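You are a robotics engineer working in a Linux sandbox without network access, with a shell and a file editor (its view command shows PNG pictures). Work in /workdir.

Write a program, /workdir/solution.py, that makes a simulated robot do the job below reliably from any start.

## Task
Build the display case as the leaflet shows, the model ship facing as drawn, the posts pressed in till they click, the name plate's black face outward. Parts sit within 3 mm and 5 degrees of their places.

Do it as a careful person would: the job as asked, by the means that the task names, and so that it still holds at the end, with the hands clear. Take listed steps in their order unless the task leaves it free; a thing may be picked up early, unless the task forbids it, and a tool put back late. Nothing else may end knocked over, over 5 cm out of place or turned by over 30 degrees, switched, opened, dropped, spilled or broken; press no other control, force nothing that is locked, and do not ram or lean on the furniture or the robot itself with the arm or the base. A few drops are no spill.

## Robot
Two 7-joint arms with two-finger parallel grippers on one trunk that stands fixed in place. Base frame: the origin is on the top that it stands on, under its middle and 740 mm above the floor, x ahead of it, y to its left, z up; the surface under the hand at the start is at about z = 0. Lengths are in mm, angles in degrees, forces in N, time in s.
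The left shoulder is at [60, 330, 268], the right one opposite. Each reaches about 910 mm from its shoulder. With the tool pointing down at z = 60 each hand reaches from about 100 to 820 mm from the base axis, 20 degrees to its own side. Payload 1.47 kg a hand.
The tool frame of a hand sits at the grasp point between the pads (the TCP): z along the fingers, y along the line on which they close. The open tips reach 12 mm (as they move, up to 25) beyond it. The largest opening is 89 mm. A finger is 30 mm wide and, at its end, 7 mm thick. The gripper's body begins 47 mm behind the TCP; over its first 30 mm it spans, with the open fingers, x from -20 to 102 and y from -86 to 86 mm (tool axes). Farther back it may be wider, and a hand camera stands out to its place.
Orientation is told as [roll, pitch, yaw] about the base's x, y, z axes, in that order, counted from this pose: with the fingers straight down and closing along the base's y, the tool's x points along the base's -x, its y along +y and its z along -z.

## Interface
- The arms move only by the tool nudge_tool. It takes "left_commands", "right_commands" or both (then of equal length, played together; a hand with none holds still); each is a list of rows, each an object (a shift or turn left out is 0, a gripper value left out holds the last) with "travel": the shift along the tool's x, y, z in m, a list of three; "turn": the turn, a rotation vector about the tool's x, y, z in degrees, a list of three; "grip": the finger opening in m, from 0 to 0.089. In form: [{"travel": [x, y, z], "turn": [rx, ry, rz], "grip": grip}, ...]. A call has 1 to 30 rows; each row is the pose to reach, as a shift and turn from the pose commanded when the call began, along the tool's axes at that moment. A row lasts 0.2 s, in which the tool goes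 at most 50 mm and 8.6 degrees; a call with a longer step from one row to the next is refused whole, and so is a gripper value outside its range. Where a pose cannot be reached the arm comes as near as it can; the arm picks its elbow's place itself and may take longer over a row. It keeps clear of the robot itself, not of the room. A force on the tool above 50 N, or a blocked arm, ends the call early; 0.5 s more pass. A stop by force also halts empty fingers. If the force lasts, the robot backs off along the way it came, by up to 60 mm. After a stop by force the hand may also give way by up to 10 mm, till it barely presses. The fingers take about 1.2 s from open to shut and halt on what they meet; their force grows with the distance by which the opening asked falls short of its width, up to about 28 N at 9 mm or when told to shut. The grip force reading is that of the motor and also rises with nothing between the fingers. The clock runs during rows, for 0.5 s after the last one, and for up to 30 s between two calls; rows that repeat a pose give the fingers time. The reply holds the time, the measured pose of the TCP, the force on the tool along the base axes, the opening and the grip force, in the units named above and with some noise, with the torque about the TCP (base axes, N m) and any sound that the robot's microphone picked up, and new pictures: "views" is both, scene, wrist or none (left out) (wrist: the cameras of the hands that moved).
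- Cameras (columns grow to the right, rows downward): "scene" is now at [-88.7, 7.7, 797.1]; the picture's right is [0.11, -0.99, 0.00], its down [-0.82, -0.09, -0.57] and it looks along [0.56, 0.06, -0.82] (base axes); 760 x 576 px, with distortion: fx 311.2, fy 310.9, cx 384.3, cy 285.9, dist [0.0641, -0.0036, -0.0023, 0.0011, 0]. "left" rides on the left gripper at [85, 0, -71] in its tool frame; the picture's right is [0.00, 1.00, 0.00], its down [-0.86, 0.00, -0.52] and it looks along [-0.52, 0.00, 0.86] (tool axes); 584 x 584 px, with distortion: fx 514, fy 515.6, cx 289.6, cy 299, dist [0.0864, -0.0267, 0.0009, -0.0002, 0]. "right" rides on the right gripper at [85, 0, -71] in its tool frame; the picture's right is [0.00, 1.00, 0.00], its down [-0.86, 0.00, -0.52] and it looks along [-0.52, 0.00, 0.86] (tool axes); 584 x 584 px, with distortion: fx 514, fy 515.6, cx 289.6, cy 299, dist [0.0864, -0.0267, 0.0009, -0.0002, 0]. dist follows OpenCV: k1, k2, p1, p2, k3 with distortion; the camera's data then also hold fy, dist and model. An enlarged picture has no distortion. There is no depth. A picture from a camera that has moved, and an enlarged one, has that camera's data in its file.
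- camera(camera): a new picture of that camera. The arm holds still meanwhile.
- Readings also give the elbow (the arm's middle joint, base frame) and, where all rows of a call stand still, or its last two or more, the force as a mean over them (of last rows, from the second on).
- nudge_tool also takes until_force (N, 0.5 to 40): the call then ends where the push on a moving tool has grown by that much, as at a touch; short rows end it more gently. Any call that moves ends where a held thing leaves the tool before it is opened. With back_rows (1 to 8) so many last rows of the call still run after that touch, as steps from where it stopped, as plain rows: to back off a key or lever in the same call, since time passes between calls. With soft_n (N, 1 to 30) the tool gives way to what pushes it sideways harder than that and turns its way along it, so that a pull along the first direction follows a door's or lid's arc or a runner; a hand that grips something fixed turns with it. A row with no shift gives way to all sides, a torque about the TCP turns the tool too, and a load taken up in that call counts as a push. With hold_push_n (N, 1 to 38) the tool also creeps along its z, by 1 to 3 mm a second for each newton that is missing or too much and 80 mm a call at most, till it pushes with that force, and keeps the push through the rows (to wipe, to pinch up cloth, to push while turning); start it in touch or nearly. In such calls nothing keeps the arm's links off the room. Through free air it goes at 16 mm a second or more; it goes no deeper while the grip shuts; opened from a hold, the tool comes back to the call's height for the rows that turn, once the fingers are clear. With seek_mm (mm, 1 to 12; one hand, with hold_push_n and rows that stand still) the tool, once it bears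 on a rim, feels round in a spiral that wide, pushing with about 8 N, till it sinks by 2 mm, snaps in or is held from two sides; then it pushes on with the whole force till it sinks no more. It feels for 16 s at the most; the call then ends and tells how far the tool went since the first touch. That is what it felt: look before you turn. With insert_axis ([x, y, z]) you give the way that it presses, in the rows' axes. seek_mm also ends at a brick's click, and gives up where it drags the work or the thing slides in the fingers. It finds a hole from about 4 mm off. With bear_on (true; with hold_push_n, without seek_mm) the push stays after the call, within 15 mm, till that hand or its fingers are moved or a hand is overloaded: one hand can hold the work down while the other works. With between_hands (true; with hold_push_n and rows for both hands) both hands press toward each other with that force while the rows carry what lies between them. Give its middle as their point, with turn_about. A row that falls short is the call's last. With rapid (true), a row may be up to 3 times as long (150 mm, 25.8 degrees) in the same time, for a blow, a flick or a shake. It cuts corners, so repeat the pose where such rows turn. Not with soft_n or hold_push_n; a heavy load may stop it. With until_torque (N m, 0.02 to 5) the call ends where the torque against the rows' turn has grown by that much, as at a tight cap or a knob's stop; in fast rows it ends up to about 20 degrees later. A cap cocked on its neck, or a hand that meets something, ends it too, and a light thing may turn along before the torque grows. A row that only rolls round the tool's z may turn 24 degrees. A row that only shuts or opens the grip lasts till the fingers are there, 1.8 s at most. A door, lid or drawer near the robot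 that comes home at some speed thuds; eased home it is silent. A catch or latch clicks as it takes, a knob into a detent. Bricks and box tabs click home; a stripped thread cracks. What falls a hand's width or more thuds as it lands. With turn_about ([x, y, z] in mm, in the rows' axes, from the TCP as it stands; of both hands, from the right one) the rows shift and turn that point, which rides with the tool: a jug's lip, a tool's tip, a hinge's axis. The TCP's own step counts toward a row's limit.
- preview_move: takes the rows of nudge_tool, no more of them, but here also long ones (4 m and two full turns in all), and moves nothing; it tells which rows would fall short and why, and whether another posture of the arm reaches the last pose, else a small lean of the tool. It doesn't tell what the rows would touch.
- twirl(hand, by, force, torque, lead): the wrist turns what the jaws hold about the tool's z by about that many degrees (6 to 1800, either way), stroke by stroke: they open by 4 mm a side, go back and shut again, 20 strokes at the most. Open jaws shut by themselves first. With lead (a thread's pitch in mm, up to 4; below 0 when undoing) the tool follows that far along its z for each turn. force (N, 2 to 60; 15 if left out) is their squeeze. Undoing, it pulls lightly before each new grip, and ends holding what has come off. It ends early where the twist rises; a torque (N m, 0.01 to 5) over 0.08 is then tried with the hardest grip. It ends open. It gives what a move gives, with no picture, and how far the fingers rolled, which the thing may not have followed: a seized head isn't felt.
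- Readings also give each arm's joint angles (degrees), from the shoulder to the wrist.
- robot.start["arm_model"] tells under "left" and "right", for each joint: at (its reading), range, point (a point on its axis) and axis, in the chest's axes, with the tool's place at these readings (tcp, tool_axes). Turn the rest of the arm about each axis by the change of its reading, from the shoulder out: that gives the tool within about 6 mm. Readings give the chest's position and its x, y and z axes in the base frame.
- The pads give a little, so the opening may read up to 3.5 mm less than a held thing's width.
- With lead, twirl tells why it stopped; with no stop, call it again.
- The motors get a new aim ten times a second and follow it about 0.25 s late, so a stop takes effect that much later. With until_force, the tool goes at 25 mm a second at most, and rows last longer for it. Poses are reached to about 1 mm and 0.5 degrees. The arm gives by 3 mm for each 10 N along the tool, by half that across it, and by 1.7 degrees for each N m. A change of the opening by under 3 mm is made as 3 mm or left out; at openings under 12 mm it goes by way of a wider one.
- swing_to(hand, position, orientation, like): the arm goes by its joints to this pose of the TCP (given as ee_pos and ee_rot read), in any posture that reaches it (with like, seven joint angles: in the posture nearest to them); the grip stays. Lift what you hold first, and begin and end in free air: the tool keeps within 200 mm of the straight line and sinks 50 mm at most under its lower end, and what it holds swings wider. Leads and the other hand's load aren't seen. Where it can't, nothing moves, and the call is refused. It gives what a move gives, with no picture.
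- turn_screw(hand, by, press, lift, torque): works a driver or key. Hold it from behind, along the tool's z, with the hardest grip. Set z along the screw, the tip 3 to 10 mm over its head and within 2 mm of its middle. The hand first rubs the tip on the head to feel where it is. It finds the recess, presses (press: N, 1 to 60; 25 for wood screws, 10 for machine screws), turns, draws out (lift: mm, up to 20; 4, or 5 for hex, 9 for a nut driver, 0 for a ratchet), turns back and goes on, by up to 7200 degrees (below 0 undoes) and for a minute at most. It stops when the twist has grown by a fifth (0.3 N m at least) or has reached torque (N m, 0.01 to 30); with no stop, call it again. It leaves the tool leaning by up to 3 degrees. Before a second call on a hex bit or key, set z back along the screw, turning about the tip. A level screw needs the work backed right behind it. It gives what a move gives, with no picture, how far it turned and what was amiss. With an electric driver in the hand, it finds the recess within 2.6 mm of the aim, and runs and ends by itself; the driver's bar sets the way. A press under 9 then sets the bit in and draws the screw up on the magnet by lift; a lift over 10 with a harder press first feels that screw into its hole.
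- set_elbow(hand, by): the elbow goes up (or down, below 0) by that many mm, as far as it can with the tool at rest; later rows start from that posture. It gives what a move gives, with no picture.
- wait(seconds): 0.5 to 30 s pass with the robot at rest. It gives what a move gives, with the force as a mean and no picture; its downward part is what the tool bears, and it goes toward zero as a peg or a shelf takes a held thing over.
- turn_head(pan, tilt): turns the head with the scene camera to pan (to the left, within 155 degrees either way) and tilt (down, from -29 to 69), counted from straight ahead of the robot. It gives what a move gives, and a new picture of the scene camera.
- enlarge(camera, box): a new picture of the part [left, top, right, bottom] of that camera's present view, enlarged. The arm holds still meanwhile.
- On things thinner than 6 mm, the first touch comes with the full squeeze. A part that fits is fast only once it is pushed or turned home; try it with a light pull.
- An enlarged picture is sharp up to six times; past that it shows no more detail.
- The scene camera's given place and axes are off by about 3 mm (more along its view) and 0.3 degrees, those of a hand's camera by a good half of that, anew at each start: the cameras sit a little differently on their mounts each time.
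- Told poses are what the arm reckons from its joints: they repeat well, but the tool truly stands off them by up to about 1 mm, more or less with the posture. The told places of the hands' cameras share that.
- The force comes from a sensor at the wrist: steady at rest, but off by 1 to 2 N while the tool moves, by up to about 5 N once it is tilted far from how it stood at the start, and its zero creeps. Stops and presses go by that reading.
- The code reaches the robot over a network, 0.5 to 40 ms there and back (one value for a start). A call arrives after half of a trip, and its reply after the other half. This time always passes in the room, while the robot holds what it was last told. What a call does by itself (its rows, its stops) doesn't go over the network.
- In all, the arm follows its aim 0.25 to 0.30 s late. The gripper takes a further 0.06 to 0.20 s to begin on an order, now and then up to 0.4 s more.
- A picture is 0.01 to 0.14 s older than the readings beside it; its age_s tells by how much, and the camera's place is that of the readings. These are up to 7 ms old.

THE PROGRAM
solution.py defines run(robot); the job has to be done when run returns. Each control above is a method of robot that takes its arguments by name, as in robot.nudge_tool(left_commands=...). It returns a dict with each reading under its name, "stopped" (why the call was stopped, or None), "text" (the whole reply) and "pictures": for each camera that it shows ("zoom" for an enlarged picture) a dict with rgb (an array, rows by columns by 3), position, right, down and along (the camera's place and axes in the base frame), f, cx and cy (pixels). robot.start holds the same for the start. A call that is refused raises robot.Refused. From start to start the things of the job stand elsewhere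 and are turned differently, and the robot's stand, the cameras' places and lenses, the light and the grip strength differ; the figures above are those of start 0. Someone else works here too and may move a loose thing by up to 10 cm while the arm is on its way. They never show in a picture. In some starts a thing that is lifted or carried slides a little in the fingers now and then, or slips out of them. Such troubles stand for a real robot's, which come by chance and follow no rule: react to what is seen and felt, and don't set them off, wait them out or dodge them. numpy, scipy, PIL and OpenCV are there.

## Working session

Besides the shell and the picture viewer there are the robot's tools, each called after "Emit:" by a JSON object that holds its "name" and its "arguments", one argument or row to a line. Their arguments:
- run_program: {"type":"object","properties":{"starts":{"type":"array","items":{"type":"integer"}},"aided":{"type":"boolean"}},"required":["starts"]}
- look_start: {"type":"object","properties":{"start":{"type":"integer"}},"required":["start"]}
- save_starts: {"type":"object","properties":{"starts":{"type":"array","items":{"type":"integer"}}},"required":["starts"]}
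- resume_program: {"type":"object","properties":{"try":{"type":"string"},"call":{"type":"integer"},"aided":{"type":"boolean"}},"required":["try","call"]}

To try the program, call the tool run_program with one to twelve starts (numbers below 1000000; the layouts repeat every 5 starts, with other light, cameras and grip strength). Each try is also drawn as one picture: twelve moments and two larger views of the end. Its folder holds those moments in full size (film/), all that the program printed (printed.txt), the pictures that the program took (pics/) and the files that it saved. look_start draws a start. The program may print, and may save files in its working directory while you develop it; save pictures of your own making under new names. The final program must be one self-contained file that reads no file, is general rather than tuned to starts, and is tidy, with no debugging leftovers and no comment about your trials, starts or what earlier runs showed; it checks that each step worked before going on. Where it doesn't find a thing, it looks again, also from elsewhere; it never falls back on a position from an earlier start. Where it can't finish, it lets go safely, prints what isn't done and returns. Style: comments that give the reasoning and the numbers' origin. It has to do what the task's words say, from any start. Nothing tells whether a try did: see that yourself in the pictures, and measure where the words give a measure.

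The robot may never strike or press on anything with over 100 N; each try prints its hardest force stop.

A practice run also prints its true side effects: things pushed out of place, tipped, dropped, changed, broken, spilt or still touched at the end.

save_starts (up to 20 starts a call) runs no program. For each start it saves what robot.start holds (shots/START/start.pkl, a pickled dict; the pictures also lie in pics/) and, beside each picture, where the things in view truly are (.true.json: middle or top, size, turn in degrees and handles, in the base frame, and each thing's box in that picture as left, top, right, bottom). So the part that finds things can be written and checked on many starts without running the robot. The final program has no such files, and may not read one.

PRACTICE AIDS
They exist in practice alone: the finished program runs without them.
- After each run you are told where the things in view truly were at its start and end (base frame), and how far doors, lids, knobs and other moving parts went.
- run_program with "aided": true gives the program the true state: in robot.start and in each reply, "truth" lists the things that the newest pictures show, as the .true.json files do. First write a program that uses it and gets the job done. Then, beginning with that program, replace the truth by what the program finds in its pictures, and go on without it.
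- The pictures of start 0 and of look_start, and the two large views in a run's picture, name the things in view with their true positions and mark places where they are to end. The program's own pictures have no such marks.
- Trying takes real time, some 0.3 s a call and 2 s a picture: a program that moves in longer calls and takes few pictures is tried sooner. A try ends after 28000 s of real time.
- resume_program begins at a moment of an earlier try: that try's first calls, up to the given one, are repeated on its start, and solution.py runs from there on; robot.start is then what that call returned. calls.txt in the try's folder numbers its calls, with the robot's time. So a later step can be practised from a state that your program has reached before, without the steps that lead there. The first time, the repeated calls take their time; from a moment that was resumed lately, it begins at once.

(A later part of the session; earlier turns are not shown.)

View /tmp/o.png

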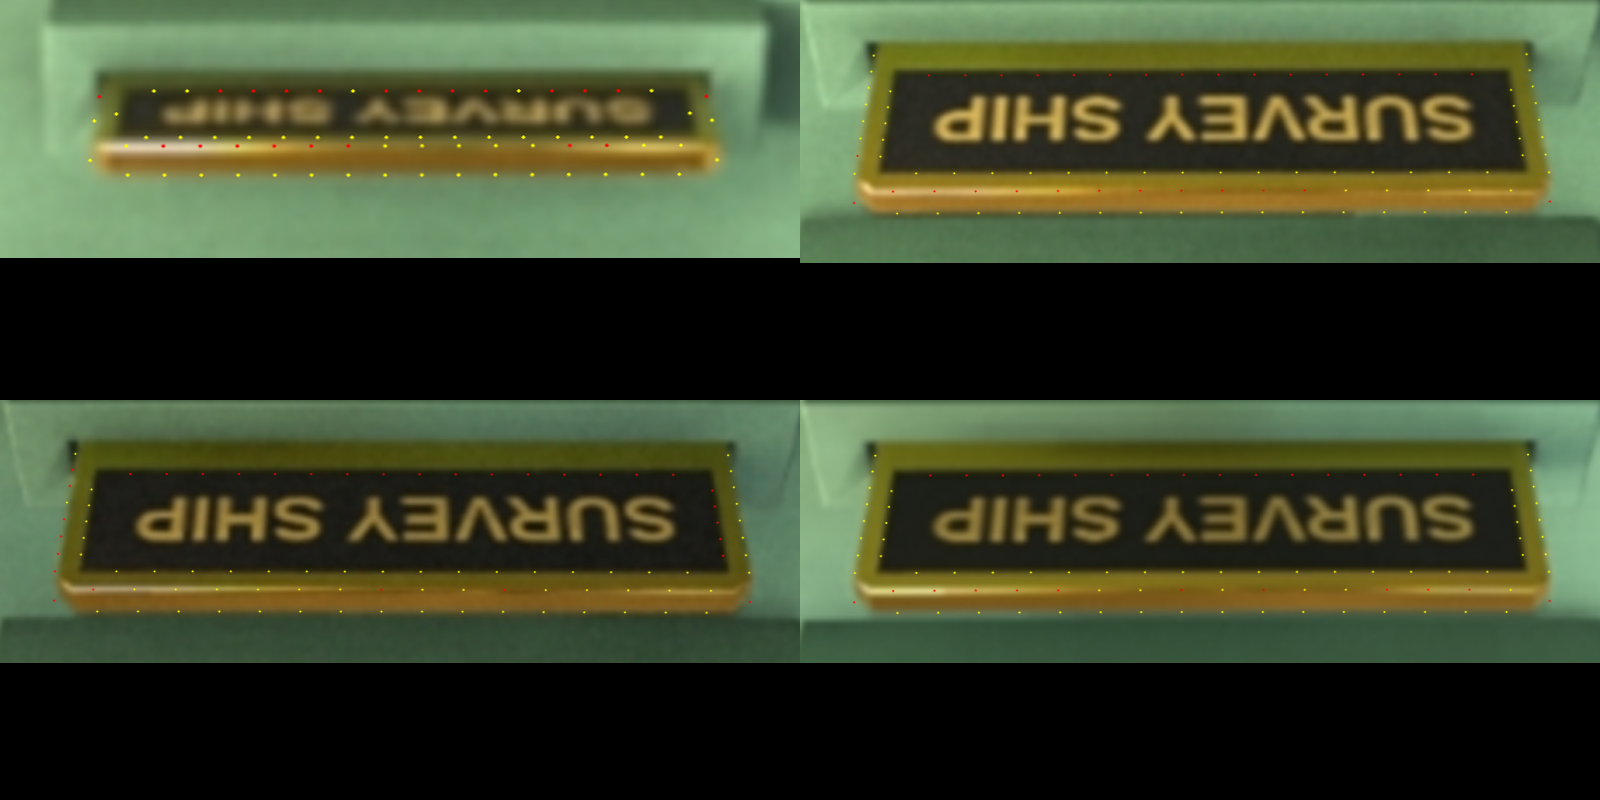

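```bash
cd /workdir; ls; ls dev; wc -l dev/p*.py dev/log.py dev/tail.py dev/t.py solution.py; cat dev/mk; cat dev/p1_geom.py dev/p2_arm.py
```

```text
dev
pics
runs
shots
solution.py
start0
F0.pk
base.py
lg
log.py
mk
mont.py
p1_geom.py
p2_arm.py
p3_see.py
p4_parts.py
p5_job.py
sm
t.py
tail.py
vis0.py
x1.py
    88 dev/p1_geom.py
   214 dev/p2_arm.py
   257 dev/p3_see.py
   176 dev/p4_parts.py
   420 dev/p5_job.py
    33 dev/log.py
    49 dev/tail.py
   102 dev/t.py
  1237 solution.py
  2576 total
#!/bin/bash
# dev/mk [final]
cd /workdir/dev
if [ "$1" = final ]; then cat p0_doc.py p1_geom.py p2_arm.py p3_see.py p4_parts.py p5_job.py > ../solution.py
else cat p1_geom.py p2_arm.py p3_see.py p4_parts.py p5_job.py log.py tail.py > ../solution.py; fi
cd ..; python3 -c "import solution"; python3 -m pyflakes solution.py 2>/dev/null; rm -rf __pycache__
import copy
import functools
import re

import cv2
import numpy as np
from scipy.spatial.transform import Rotation

UP = np.array([0.0, 0.0, 1.0])
TOOL_DOWN = np.diag([-1.0, 1.0, -1.0])      # the tool's axes at roll = pitch = yaw = 0


class Mishap(Exception):
    """A step went wrong; the message says how. It may be tried again."""


# ---------------------------------------------------------------- poses (4 x 4 matrices, mm)

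def pose(place=(0, 0, 0), axes=None):
    T = np.eye(4)
    T[:3, 3] = place
    if axes is not None:
        T[:3, :3] = axes
    return T


def turned(vector):
    """Axes turned by a rotation vector in degrees."""
    return Rotation.from_rotvec(np.asarray(vector, float), degrees=True).as_matrix()


def turn_of(axes):
    return Rotation.from_matrix(axes[:3, :3]).as_rotvec(degrees=True)


def upright(x, y, z, yaw):
    return pose((x, y, z), turned((0, 0, yaw)))


def hand_down(x, y, z, yaw, lean=0.0):
    """Fingers down. At yaw 0 the camera is on the -x side; lean tips the wrist to that side."""
    return pose((x, y, z), turned((0, 0, yaw)) @ turned((0, -lean, 0)) @ TOOL_DOWN)


def offset(six):
    return pose(six[:3], turned(six[3:6]))


def shifted(T, by):
    return pose(T[:3, 3] + by, T[:3, :3])


def at_height(T, z):
    return shifted(T, UP * (z - T[2, 3]))


def backed(T, by):
    """The tool's pose drawn back along its fingers."""
    return T @ pose((0, 0, -by))


def raised(T, z):
    """The tool's pose drawn back along its fingers till it is at height z or more."""
    return backed(T, max(z - T[2, 3], 0) / -T[2, 2])


def apply(T, points):
    return np.asarray(points, float) @ T[:3, :3].T + T[:3, 3]


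def inv(T):
    return pose(-T[:3, :3].T @ T[:3, 3], T[:3, :3].T)


def yaw_of(T):
    return np.degrees(np.arctan2(T[1, 0], T[0, 0]))


def wrap(angle, period=360.0):
    return (angle + period / 2) % period - period / 2


def gap(A, B):
    """Distance (mm) and angle (degrees) between two poses."""
    return (np.linalg.norm(A[:3, 3] - B[:3, 3]),
            np.linalg.norm(turn_of(A[:3, :3].T @ B[:3, :3])))


# ---------------------------------------------------------------- one arm

TOUCHED = "on the row's line"        # the reply's words for a call that until_force has ended
MOUNT = pose((85, 0, -70.7), turned((0, -31.13, 0)) @ turned((0, 0, 90)))     # a hand's camera, nominally


class Arm:
    def __init__(self, robot, side):
        self.robot, self.side = robot, side
        self.sign = 1 if side == "left" else -1
        model = robot.start["arm_model"][side]
        chest = pose(robot.start["chest position"], np.array(robot.start["chest axes"]).T)
        self.zero = np.array(model["at"])
        self.range = np.array(model["range"])
        self.points = apply(chest, model["point"])
        self.axes = np.array(model["axis"]) @ chest[:3, :3].T
        tool = Rotation.from_matrix(np.array(model["tool_axes"]).T).as_matrix()
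        self.tool0 = chest @ pose(model["tcp"], tool)
        self.shoulder = self.points[0]
        self.mount = MOUNT
        self.calibrated = False
        self.clicks = 0
        self.read(robot.start)
        self.forget_aim()

    def read(self, reply):
        s = self.side
        axes = Rotation.from_euler("xyz", reply[s + "_ee_rot"], degrees=True).as_matrix()
        self.T = pose(reply[s + "_ee_pos"], axes @ TOOL_DOWN)
        self.force = np.array(reply[s + "_contact_force"])
        self.torque = np.array(reply[s + "_torque"])
        self.width = reply[s + "_grip_width"]
        self.joints = np.array(reply[s + "_joint angles"])
        self.clicks += bool(re.search(r"heard:.*(snap|click)", reply.get("text", "")))

    @property
    def z(self):
        return self.T[2, 3]

    # -- kinematics

    def forward(self, joints):
        """The tool's pose and its Jacobian (mm and degrees per degree) at these joint angles."""
        M, points, axes = np.eye(4), [], []
        for point, axis, by in zip(self.points, self.axes, joints - self.zero):
            points.append(apply(M, point))
            axes.append(M[:3, :3] @ axis)
            R = turned(axis * by)
            M = M @ pose(point - R @ point, R)
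        T, axes = M @ self.tool0, np.array(axes)
        return T, np.hstack([np.radians(np.cross(axes, T[:3, 3] - points)), axes]).T

    def posture(self, T):
        """Joint angles for T with the elbow on top, or None out of reach.

        A high elbow keeps the links over everything on the table and away from the walls. The
        shoulder's housing juts out inward at 270 mm, the height of the leaflet's top corners;
        with joint 1 at 18 degrees or more it is turned away from them."""
        bearing = self.bearing(T)
        inward = -self.sign * bearing
        first = max(inward, min(18.0, inward + 30))
        roll = wrap(yaw_of(T) - bearing)
        q = np.array([first, 0, inward - first, 110, 0, 70, self.sign * roll])
        for _ in range(40):
            now, J = self.forward(q)
            miss = np.r_[T[:3, 3] - now[:3, 3], turn_of(T[:3, :3] @ now[:3, :3].T)]
            if np.abs(miss).max() < 0.2:
                q[6] = wrap(q[6])
                return q
            J = J[:, 1:]
            step = np.linalg.solve(J.T @ J + 0.01 * np.eye(6), J.T @ miss)
            q[1:] += step * min(1.0, 25 / np.abs(step).max())
        return None

    def ease(self, T):
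        """Degrees that the tightest joint has to spare at T; below 0 where T is out of reach."""
        q = self.posture(T)
        if q is None:
            return -1.0
        spare = np.minimum(q - self.range[:, 0], self.range[:, 1] - q)
        spare[3] = min(spare[3], q[3] - 28)     # the arm is stretched out at 23 degrees
        return spare.min()

    def bearing(self, T):
        """The direction from the shoulder to T, seen from above."""
        out = T[:3, 3] - self.shoulder
        return np.degrees(np.arctan2(out[1], out[0]))

    # -- motion

    def rows(self, poses, grip=None, **options):
        """Play these poses of the tool (base frame) as the rows of one call; tells why it stopped."""
        steps = [inv(self.aim) @ T for T in poses]
        rows = [{"travel": (S[:3, 3] / 1000).tolist(), "turn": turn_of(S).tolist()} for S in steps]
        if grip is not None:
            for row in rows:
                row["grip"] = grip / 1000
        reply = self.robot.nudge_tool(**{self.side + "_commands": rows}, **options)
        self.read(reply)
        self.follow_aim(poses[-1], reply["stopped"], "hold_push_n" in options)
        return reply["stopped"]

    def forget_aim(self):
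        self.aim, self.doubt = self.T, np.diag([1.0] * 3 + [0.2] * 3) ** 2

    def follow_aim(self, asked, stopped, pushed):
        """Keep track of the commanded pose, from which rows count but which no reading tells.

        The tool stands up to 0.5 mm and 0.25 degrees off it, and 0.25 degrees make 1.3 mm on a
        way of 300 mm. So a Kalman filter averages the readings after moves through free air."""
        way = asked[:3, 3] - self.aim[:3, 3]
        length = np.linalg.norm(way)
        far, angle = gap(self.T, asked)
        touched = stopped and TOUCHED in stopped and length > 0
        if not touched and not pushed and (stopped or far > 8 or angle > 3):
            return self.forget_aim()
        lever = np.eye(6)
        lever[:3, 3:] = np.radians(np.cross(np.eye(3), way)).T
        self.doubt = lever @ self.doubt @ lever.T + np.diag([0.03] * 3 + [0.004] * 3) ** 2
        self.aim = asked
        miss = np.r_[self.T[:3, 3] - asked[:3, 3], turn_of(self.T[:3, :3] @ asked[:3, :3].T)]
        if pushed:
            self.aim = shifted(asked, miss[:3])
            self.doubt[:3, :3] += np.eye(3) * 3.0 ** 2
        elif touched:
            self.aim = shifted(asked, way * (way @ miss[:3]) / length ** 2)
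            self.doubt[:3, :3] += np.outer(way, way) / length ** 2
        elif length > 3 and np.linalg.norm(self.force) < 2.0:
            gain = self.doubt @ np.linalg.inv(self.doubt + np.diag([0.35] * 3 + [0.35] * 3) ** 2)
            fix = gain @ miss
            self.aim = pose(asked[:3, 3] + fix[:3], turned(fix[3:]) @ asked[:3, :3])
            self.doubt = self.doubt - gain @ self.doubt

    def along_line(self, T, shares):
        D = inv(self.aim) @ T
        return [self.aim @ pose(D[:3, 3] * s, turned(turn_of(D) * s)) for s in shares]

    def rows_needed(self, T, step):
        far, angle = gap(self.aim, T)
        return int(np.ceil(max(far / step, angle / 8, 1e-6)))       # a row may turn 8.6 degrees

    def line(self, T, step=40.0):
        """One straight move that starts and ends gently, so that a held part is not flung.

        A push leaves the commanded pose up to 10 mm deeper than the tool, so the move after it
        ends short and takes a second go."""
        for _ in range(2):
            n = self.rows_needed(T, step)
            speeds = np.r_[0.35, 0.7, np.ones(n - 1), 0.6, 0.25] if n > 1 else np.ones(1)
            stopped = self.rows(self.along_line(T, np.cumsum(speeds) / speeds.sum()))
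            if stopped:
                raise Mishap(stopped)
            if gap(self.T, T)[0] < 4:
                return
        raise Mishap(f"the {self.side} hand fell short of {np.round(T[:3, 3])}")

    def touch(self, T, force):
        """Go slowly toward T till the tool meets that force (N); tells whether it did."""
        n = min(self.rows_needed(T, 5.0), 30)
        stopped = self.rows(self.along_line(T, np.arange(1, n + 1) / n), until_force=force)
        if stopped and TOUCHED not in stopped:
            raise Mishap(stopped)
        return bool(stopped)

    def press(self, force, seek=None):
        """Push straight down with that force; with seek (mm), feel round for a hole first."""
        options = {"seek_mm": seek, "insert_axis": (-self.aim[2, :3]).tolist()} if seek else {}
        self.rows([self.aim] * 4, hold_push_n=force, **options)

    def grip(self, width):
        self.rows([self.aim], width)

    def go(self, T, step=40.0):
        """A straight move of any length; the wrist turns the way that joint 7 has room for."""
        start, q = self.aim, self.posture(T)
        if q is None:
            raise Mishap(f"the {self.side} hand cannot reach {np.round(T[:3, 3])}")
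        if max(gap(start, T)) < 0.1:
            return
        about = self.sign * (q[6] - self.joints[6]) + wrap(self.bearing(T) - self.bearing(start))
        spin = about + wrap(yaw_of(T) - yaw_of(start) - about)
        lean = turn_of(start[:3, :3].T @ turned((0, 0, -spin)) @ T[:3, :3])
        way = T[:3, 3] - start[:3, 3]
        legs = int(np.ceil(max(np.linalg.norm(way) / step / 22, abs(spin) / 150, 1e-6)))    # 30 rows a call
        for s in np.arange(1, legs + 1) / legs:
            axes = turned((0, 0, spin * s)) @ start[:3, :3] @ turned(lean * s)
            self.line(pose(start[:3, 3] + way * s, axes), step)

    def swing(self, T):
        """Take the empty hand to T by the joints, which also sets a drifted elbow right again."""
        q = self.posture(T)
        if q is None:
            return self.go(T)
        angles = Rotation.from_matrix(T[:3, :3] @ TOOL_DOWN).as_euler("xyz", degrees=True)
        try:
            self.read(self.robot.swing_to(hand=self.side, position=T[:3, 3].tolist(),
                                          orientation=angles.tolist(), like=q.tolist()))
        except self.robot.Refused:
            return self.go(T)
        self.forget_aim()

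    def look(self):
        """A picture of the hand's camera, once the arm has settled.

        The camera's told place lies up to 1 mm beside where the TCP's reading puts it. Moves go by
        the latter, so the place is taken from it; the camera's axes are the finer ones."""
        self.read(self.robot.wait(seconds=0.8))
        view = View(self.robot.camera(camera=self.side)["pictures"][self.side])
        self.T = pose(self.T[:3, 3], view.T[:3, :3] @ MOUNT[:3, :3].T)
        view.T, view.doubt = self.T @ self.mount, 0.0 if self.calibrated else 3.0
        view.blockers = fingers(self.T, self.width)
        return view
```

```bash
cd /workdir; cat dev/p3_see.py
```

```text
# ---------------------------------------------------------------- fitting edges to pictures

class View:
    """A picture with its camera."""

    def __init__(self, picture):
        axes = np.array([picture["right"], picture["down"], picture["along"]], float).T
        self.T = pose(picture["position"], Rotation.from_matrix(axes).as_matrix())
        self.f = np.array([picture["f"], picture.get("fy") or picture["f"]])
        self.centre = np.array([picture["cx"], picture["cy"]])
        self.dist = picture.get("dist")
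        self.doubt = 5.0        # mm by which the camera may stand off its told place, along its view
        self.blockers = []      # boxes in the base frame that hide what lies behind
        self.rgb = cv2.GaussianBlur(np.asarray(picture["rgb"], np.float32), (0, 0), 0.6)

    @property
    def eye(self):
        return self.T[:3, 3]

    def pixels(self, points, T=None):
        p = apply(inv(self.T if T is None else T), points)
        depth = np.maximum(p[..., 2], 1.0)
        x, y = np.clip(p[..., 0] / depth, -2, 2), np.clip(p[..., 1] / depth, -2, 2)
        if self.dist is not None:
            k1, k2, p1, p2 = self.dist[:4]
            r = x * x + y * y
            s = 1 + k1 * r + k2 * r * r
            x, y = (x * s + 2 * p1 * x * y + p2 * (r + 2 * x * x),
                    y * s + p1 * (r + 2 * y * y) + 2 * p2 * x * y)
        return np.stack([x, y], -1) * self.f + self.centre

    def shows(self, points, margin=4, blockers=()):
        """Which points lie in the picture, with nothing known in front of them."""
        uv = self.pixels(points)
        seen = ((uv >= margin) & (uv <= np.array(self.rgb.shape[1::-1]) - 1 - margin)).all(-1)
        for T, low, high in [*self.blockers, *blockers]:
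            eye = apply(inv(T), self.eye)
            ray = apply(inv(T), points) - eye
            ray[np.abs(ray) < 1e-9] = 1e-9
            a, b = (np.array(low) - eye) / ray, (np.array(high) - eye) / ray
            enter, leave = np.minimum(a, b).max(-1), np.maximum(a, b).min(-1)
            seen &= ~((enter < leave) & (enter < 1) & (leave > 0))
        return seen

    def flow(self):
        """The picture's edges as vectors of twice their angle, so that light-dark equals dark-light.

        Strong and faint edges count nearly alike."""
        level = cv2.GaussianBlur(np.log(self.rgb + 20), (0, 0), 0.7)
        dx, dy = (cv2.Sobel(level, -1, *d) / 8 for d in ((1, 0), (0, 1)))
        flow = np.dstack([(dx * dx - dy * dy).mean(2), (2 * dx * dy).mean(2)])
        size = np.linalg.norm(flow, axis=2, keepdims=True) + 1e-12
        return flow / size * np.sqrt(size) / (np.sqrt(size) + 3 * FAINT)

    def sample(self, uv, picture=None):
        grid = np.asarray(uv, np.float32).reshape(len(uv), -1, 2)
        values = cv2.remap(self.rgb if picture is None else picture, grid[..., 0], grid[..., 1], cv2.INTER_LINEAR,
                           borderMode=cv2.BORDER_REPLICATE)
        return values.reshape(np.shape(uv)[:-1] + (-1,))

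    def colour(self, points):
        """Median colour at those of the points that show; None if hardly any do."""
        points = np.asarray(points, float)
        seen = self.shows(points)
        if seen.mean() < 0.3:
            return None
        return np.median(self.sample(self.pixels(points[seen])), axis=0)


def ring(points):
    return [(np.array(a, float), np.array(b, float)) for a, b in zip(points, [*points[1:], points[0]])]


def frame_edges(x, y, half_x, half_y, z):
    return ring([(x + sx * half_x, y + sy * half_y, z) for sx, sy in ((-1, -1), (1, -1), (1, 1), (-1, 1))])


def box_edges(low, high, eye, outline_only=False):
    """The edges of a box that face the eye (given in the box's frame)."""
    bounds, edges = np.array([low, high], float), []
    facing = np.array([eye < bounds[0], eye > bounds[1]])
    for k, i, j in ((0, 1, 2), (1, 2, 0), (2, 0, 1)):
        for si in (0, 1):
            for sj in (0, 1):
                faces = int(facing[si, i]) + int(facing[sj, j])
                if faces == 1 or (faces == 2 and not outline_only):
                    ends = bounds.copy()
                    ends[:, i], ends[:, j] = bounds[si, i], bounds[sj, j]
                    edges.append((ends[0], ends[1]))
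    return edges


def edge_points(view, T, shape, spacing=5.0):
    """Points along the shape's visible edges, some pixels apart, with the edges' directions.

    An edge gets 16 points at most, or a few long ones that lie on a wrong line would outvote the
    short ones that show it."""
    edges, solids = shape(apply(inv(T), view.eye))
    points, along = [np.zeros((0, 3))], [np.zeros((0, 3))]
    for a, b in edges:
        length = np.linalg.norm(np.diff(view.pixels(apply(T, [a, b])), axis=0))
        n = int(min(length / spacing, 16))
        if n:
            points.append(a + (b - a) * (np.arange(n)[:, None] + 1) / (n + 1))
            along.append(np.tile((b - a) / np.linalg.norm(b - a), (n, 1)))
    points, along = np.vstack(points), np.vstack(along)
    # A solid is shrunk by 0.4 mm, or it would hide its own edges.
    own = [(T, np.array(low) + 0.4, np.array(high) - 0.4) for low, high in solids]
    seen = view.shows(apply(T, points), blockers=own)
    return points[seen], along[seen]


def projected(view, T, points, along):
    """The points' pixels, with the picture's directions along and across their edges."""
    uv = view.pixels(apply(T, points))
    tangent = view.pixels(apply(T, points + 0.5 * along)) - uv
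    tangent /= np.linalg.norm(tangent, axis=1, keepdims=True) + 1e-9
    return uv, tangent, tangent[:, ::-1] * (1, -1)


def edge_match(view, T, points, along, reach):
    """For each model point the best picture edge across it: pixel, normal and strength."""
    uv, tangent, normal = projected(view, T, points, along)
    steps = np.arange(-np.ceil(reach) - 1.5, np.ceil(reach) + 1.6, 0.5)
    grid = (uv[:, None, None] + steps[None, :, None, None] * normal[:, None, None]
            + np.arange(-2, 3)[None, None, :, None] * tangent[:, None, None])
    profile = view.sample(grid).mean(2)
    # Relative to the brightness an edge is equally strong in any light; 20 tames grain in the dark.
    profile /= profile.mean(1, keepdims=True) + 20
    slope = np.sqrt(((profile[:, 3:] - profile[:, :-3]) ** 2).mean(-1)) / 1.5
    steps = (steps[3:] + steps[:-3]) / 2
    peak = (slope[:, 1:-1] >= slope[:, :-2]) & (slope[:, 1:-1] > slope[:, 2:])
    worth = peak * np.sqrt(slope[:, 1:-1]) * np.exp(-0.5 * (steps[1:-1] / reach) ** 2)
    k, i = worth.argmax(1) + 1, np.arange(len(uv))
    left, top, right = slope[i, k - 1], slope[i, k], slope[i, k + 1]
    across = steps[k] + 0.25 * (right - left) / np.maximum(2 * top - left - right, 1e-6) * peak.any(1)
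    return uv + across[:, None] * normal, normal, top * peak.any(1)


FAINT = 0.012       # least slope of an edge (share of the brightness per pixel); grain stays under it


def fit(views, T, shape, freedom, reaches=(5, 3, 2, 1.5), pivot=np.eye(4), lens=(0,) * 6, trust=0.0):
    """Shift and turn T till the shape's edges lie on those in the pictures.

    freedom and lens are the expected sizes of the six corrections to the thing (in the frame
    pivot, which is given in the thing's) and to the camera's mount; reaches are the pixels to
    search in each round. Gives the pose, its support from 0 to 1, and the mount's correction.
    trust is the support that counts for a way of shifting of which the pictures show nothing."""
    sigma = np.array([*freedom, *lens], float)
    free, x = np.flatnonzero(sigma), np.zeros(12)

    def placed(x):
        return T @ pivot @ offset(x[:6]) @ inv(pivot)

    def misses(x):
        return np.concatenate([
            ((view.pixels(apply(placed(x), points), view.T @ offset(x[6:])) - uv) * normal).sum(1)
            for view, points, uv, normal, _ in matches])

    for reach in reaches:
        matches = []
        for view in views:
            moved = copy.copy(view)
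            moved.T = view.T @ offset(x[6:])
            points, along = edge_points(moved, placed(x), shape)
            if len(points):
                matches.append((view, points, *edge_match(moved, placed(x), points, along, reach)))
        if sum(len(m[1]) for m in matches) < 12:
            return T, trust, np.eye(4)
        strength = np.concatenate([m[4] for m in matches])
        miss = misses(x)
        J = np.array([(misses(x + 0.01 * np.eye(12)[k]) - miss) / 0.01 for k in free]).T
        step = np.zeros(len(free))
        for scale in np.array([1.0, 0.6, 0.35, 0.25, 0.25]) * reach:
            # Neighbouring points err alike, so each counts as if good to 1.5 px only.
            weight = np.minimum(strength / (4 * FAINT), 1) / (1 + ((miss + J @ step) / scale) ** 2) / 1.5 ** 2
            step = -np.linalg.solve(J.T @ (J * weight[:, None]) + np.diag(sigma[free] ** -2.0),
                                    J.T @ (weight * miss) + x[free] / sigma[free] ** 2)
        x[free] += step
    # The support is the share of points borne out, taken for the way of shifting that has least:
    # a thing that was pushed lengthwise still has its long edges in place.
    borne = (np.abs(miss + J @ step) < 0.9) * np.clip((strength - FAINT) / (2 * FAINT), 0, 1)
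    ways = J[:, :2] / (np.linalg.norm(J[:, :2], axis=1, keepdims=True) + 1e-9)
    shares = np.linalg.solve(ways.T @ ways + 2 * np.eye(2), ways.T @ (ways * borne[:, None]) + 2 * trust * np.eye(2))
    return placed(x), np.linalg.eigvals(shares).real.min(), offset(x[6:])


def likeness(view, T, shape, shifts=np.zeros((1, 3))):
    """For each shift of T, how well (0 to 1) the picture's edges run along the shape's."""
    points, along = edge_points(view, T, shape, spacing=4.0)
    if not len(points):
        return np.zeros(len(shifts))
    nx, ny = projected(view, T, points, along)[2].T
    flow = view.sample(view.pixels(apply(T, points) + shifts[:, None]), view.flow)
    return np.maximum(flow[..., 0] * (nx * nx - ny * ny) + flow[..., 1] * 2 * nx * ny, 0).mean(1)


def sweep(view, poses, shape, ways, count=4):
    """The likeliest places of the shape: any of the poses, shifted by up to both ways (vectors, mm) to and fro."""
    step = 1.5 * np.linalg.norm(poses[0][:3, 3] - view.eye) / view.f[0]      # an edge is some 3 pixels wide
    shares = [np.linspace(-1, 1, 2 * int(np.ceil(np.linalg.norm(way) / step)) + 1) for way in ways]
    shifts = np.stack(np.meshgrid(*shares), -1).reshape(-1, 2) @ np.array(ways, float)
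    scores = np.array([likeness(view, T, shape, shifts) for T in poses])
    best = []
    for _ in range(count):
        i, j = np.unravel_index(scores.argmax(), scores.shape)
        best.append(shifted(poses[i], shifts[j]))
        scores[:, np.linalg.norm(shifts - shifts[j], axis=1) < 2.5 * step] = -1
    return best


def rectangles(view, half_x, half_y, z, middle, radius, count=4):
    """Likely poses (foot at height 0) of a level rectangle at height z, within radius of middle.

    The picture is redrawn as seen from above; for each turn the edges along the four sides of
    the rectangle are summed at all places at once."""
    span = radius + np.hypot(half_x, half_y)
    cell = max(span / 250, min(half_y / 8, 2.0))
    n = int(span / cell)
    steps = np.arange(-n, n + 1) * cell
    x, y = np.meshgrid(steps, steps)
    points = np.stack([x + middle[0], y + middle[1], np.full_like(x, z)], -1)
    shown = cv2.erode(view.shows(points).astype(np.float32), np.ones((3, 3)))
    plan = cv2.GaussianBlur(np.log(view.sample(view.pixels(points)) + 20), (0, 0), 0.8)
    found = []
    for yaw in np.arange(0, 90, 2.5):
        M = cv2.getRotationMatrix2D((n, n), float(yaw), 1)
        known, level = (cv2.warpAffine(a, M, x.shape) for a in (shown, plan))
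        dx, dy = (np.sqrt(cv2.transform(cv2.Sobel(level, -1, *d) ** 2, np.ones((1, 3)) / 3)) / 8
                  for d in ((1, 0), (0, 1)))
        # Edges count up to a slope of 0.05 a cell, so that a long faint one outweighs a short bright one.
        across_x = cv2.dilate(np.clip((dx - dy) / 0.05, 0, 1) * known, np.ones((1, 3)))
        across_y = cv2.dilate(np.clip((dy - dx) / 0.05, 0, 1) * known, np.ones((3, 1)))
        for a, b, quarter in ((half_x, half_y, 0), (half_y, half_x, 90)):
            a, b = round(a / cell), round(b / cell)

            def round_the_sides(of_x, of_y):
                of_x, of_y = cv2.blur(of_x, (1, 2 * b + 1)), cv2.blur(of_y, (2 * a + 1, 1))
                return (np.roll(of_x, a, 1) + np.roll(of_x, -a, 1) + np.roll(of_y, b, 0) + np.roll(of_y, -b, 0))

            score = round_the_sides(across_x, across_y) / (round_the_sides(known, known) + 1)
            score[np.hypot(x, y) > radius] = 0
            for _ in range(2):
                i, j = np.unravel_index(score.argmax(), score.shape)
                place = turned((0, 0, yaw))[:2, :2] @ (steps[j], steps[i]) + middle[:2]
                found.append((score[i, j], upright(*place, 0, yaw + quarter)))
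                score[max(i - b // 2, 0):i + b // 2, max(j - b // 2, 0):j + b // 2] = 0
    best = []
    for score, T in sorted(found, key=lambda f: -f[0]):
        if score > 0 and len(best) < count and all(
                gap(T, B)[0] > 5 * cell or abs(wrap(yaw_of(T) - yaw_of(B), 180)) > 9 for B in best):
            best.append(T)
    return best
```

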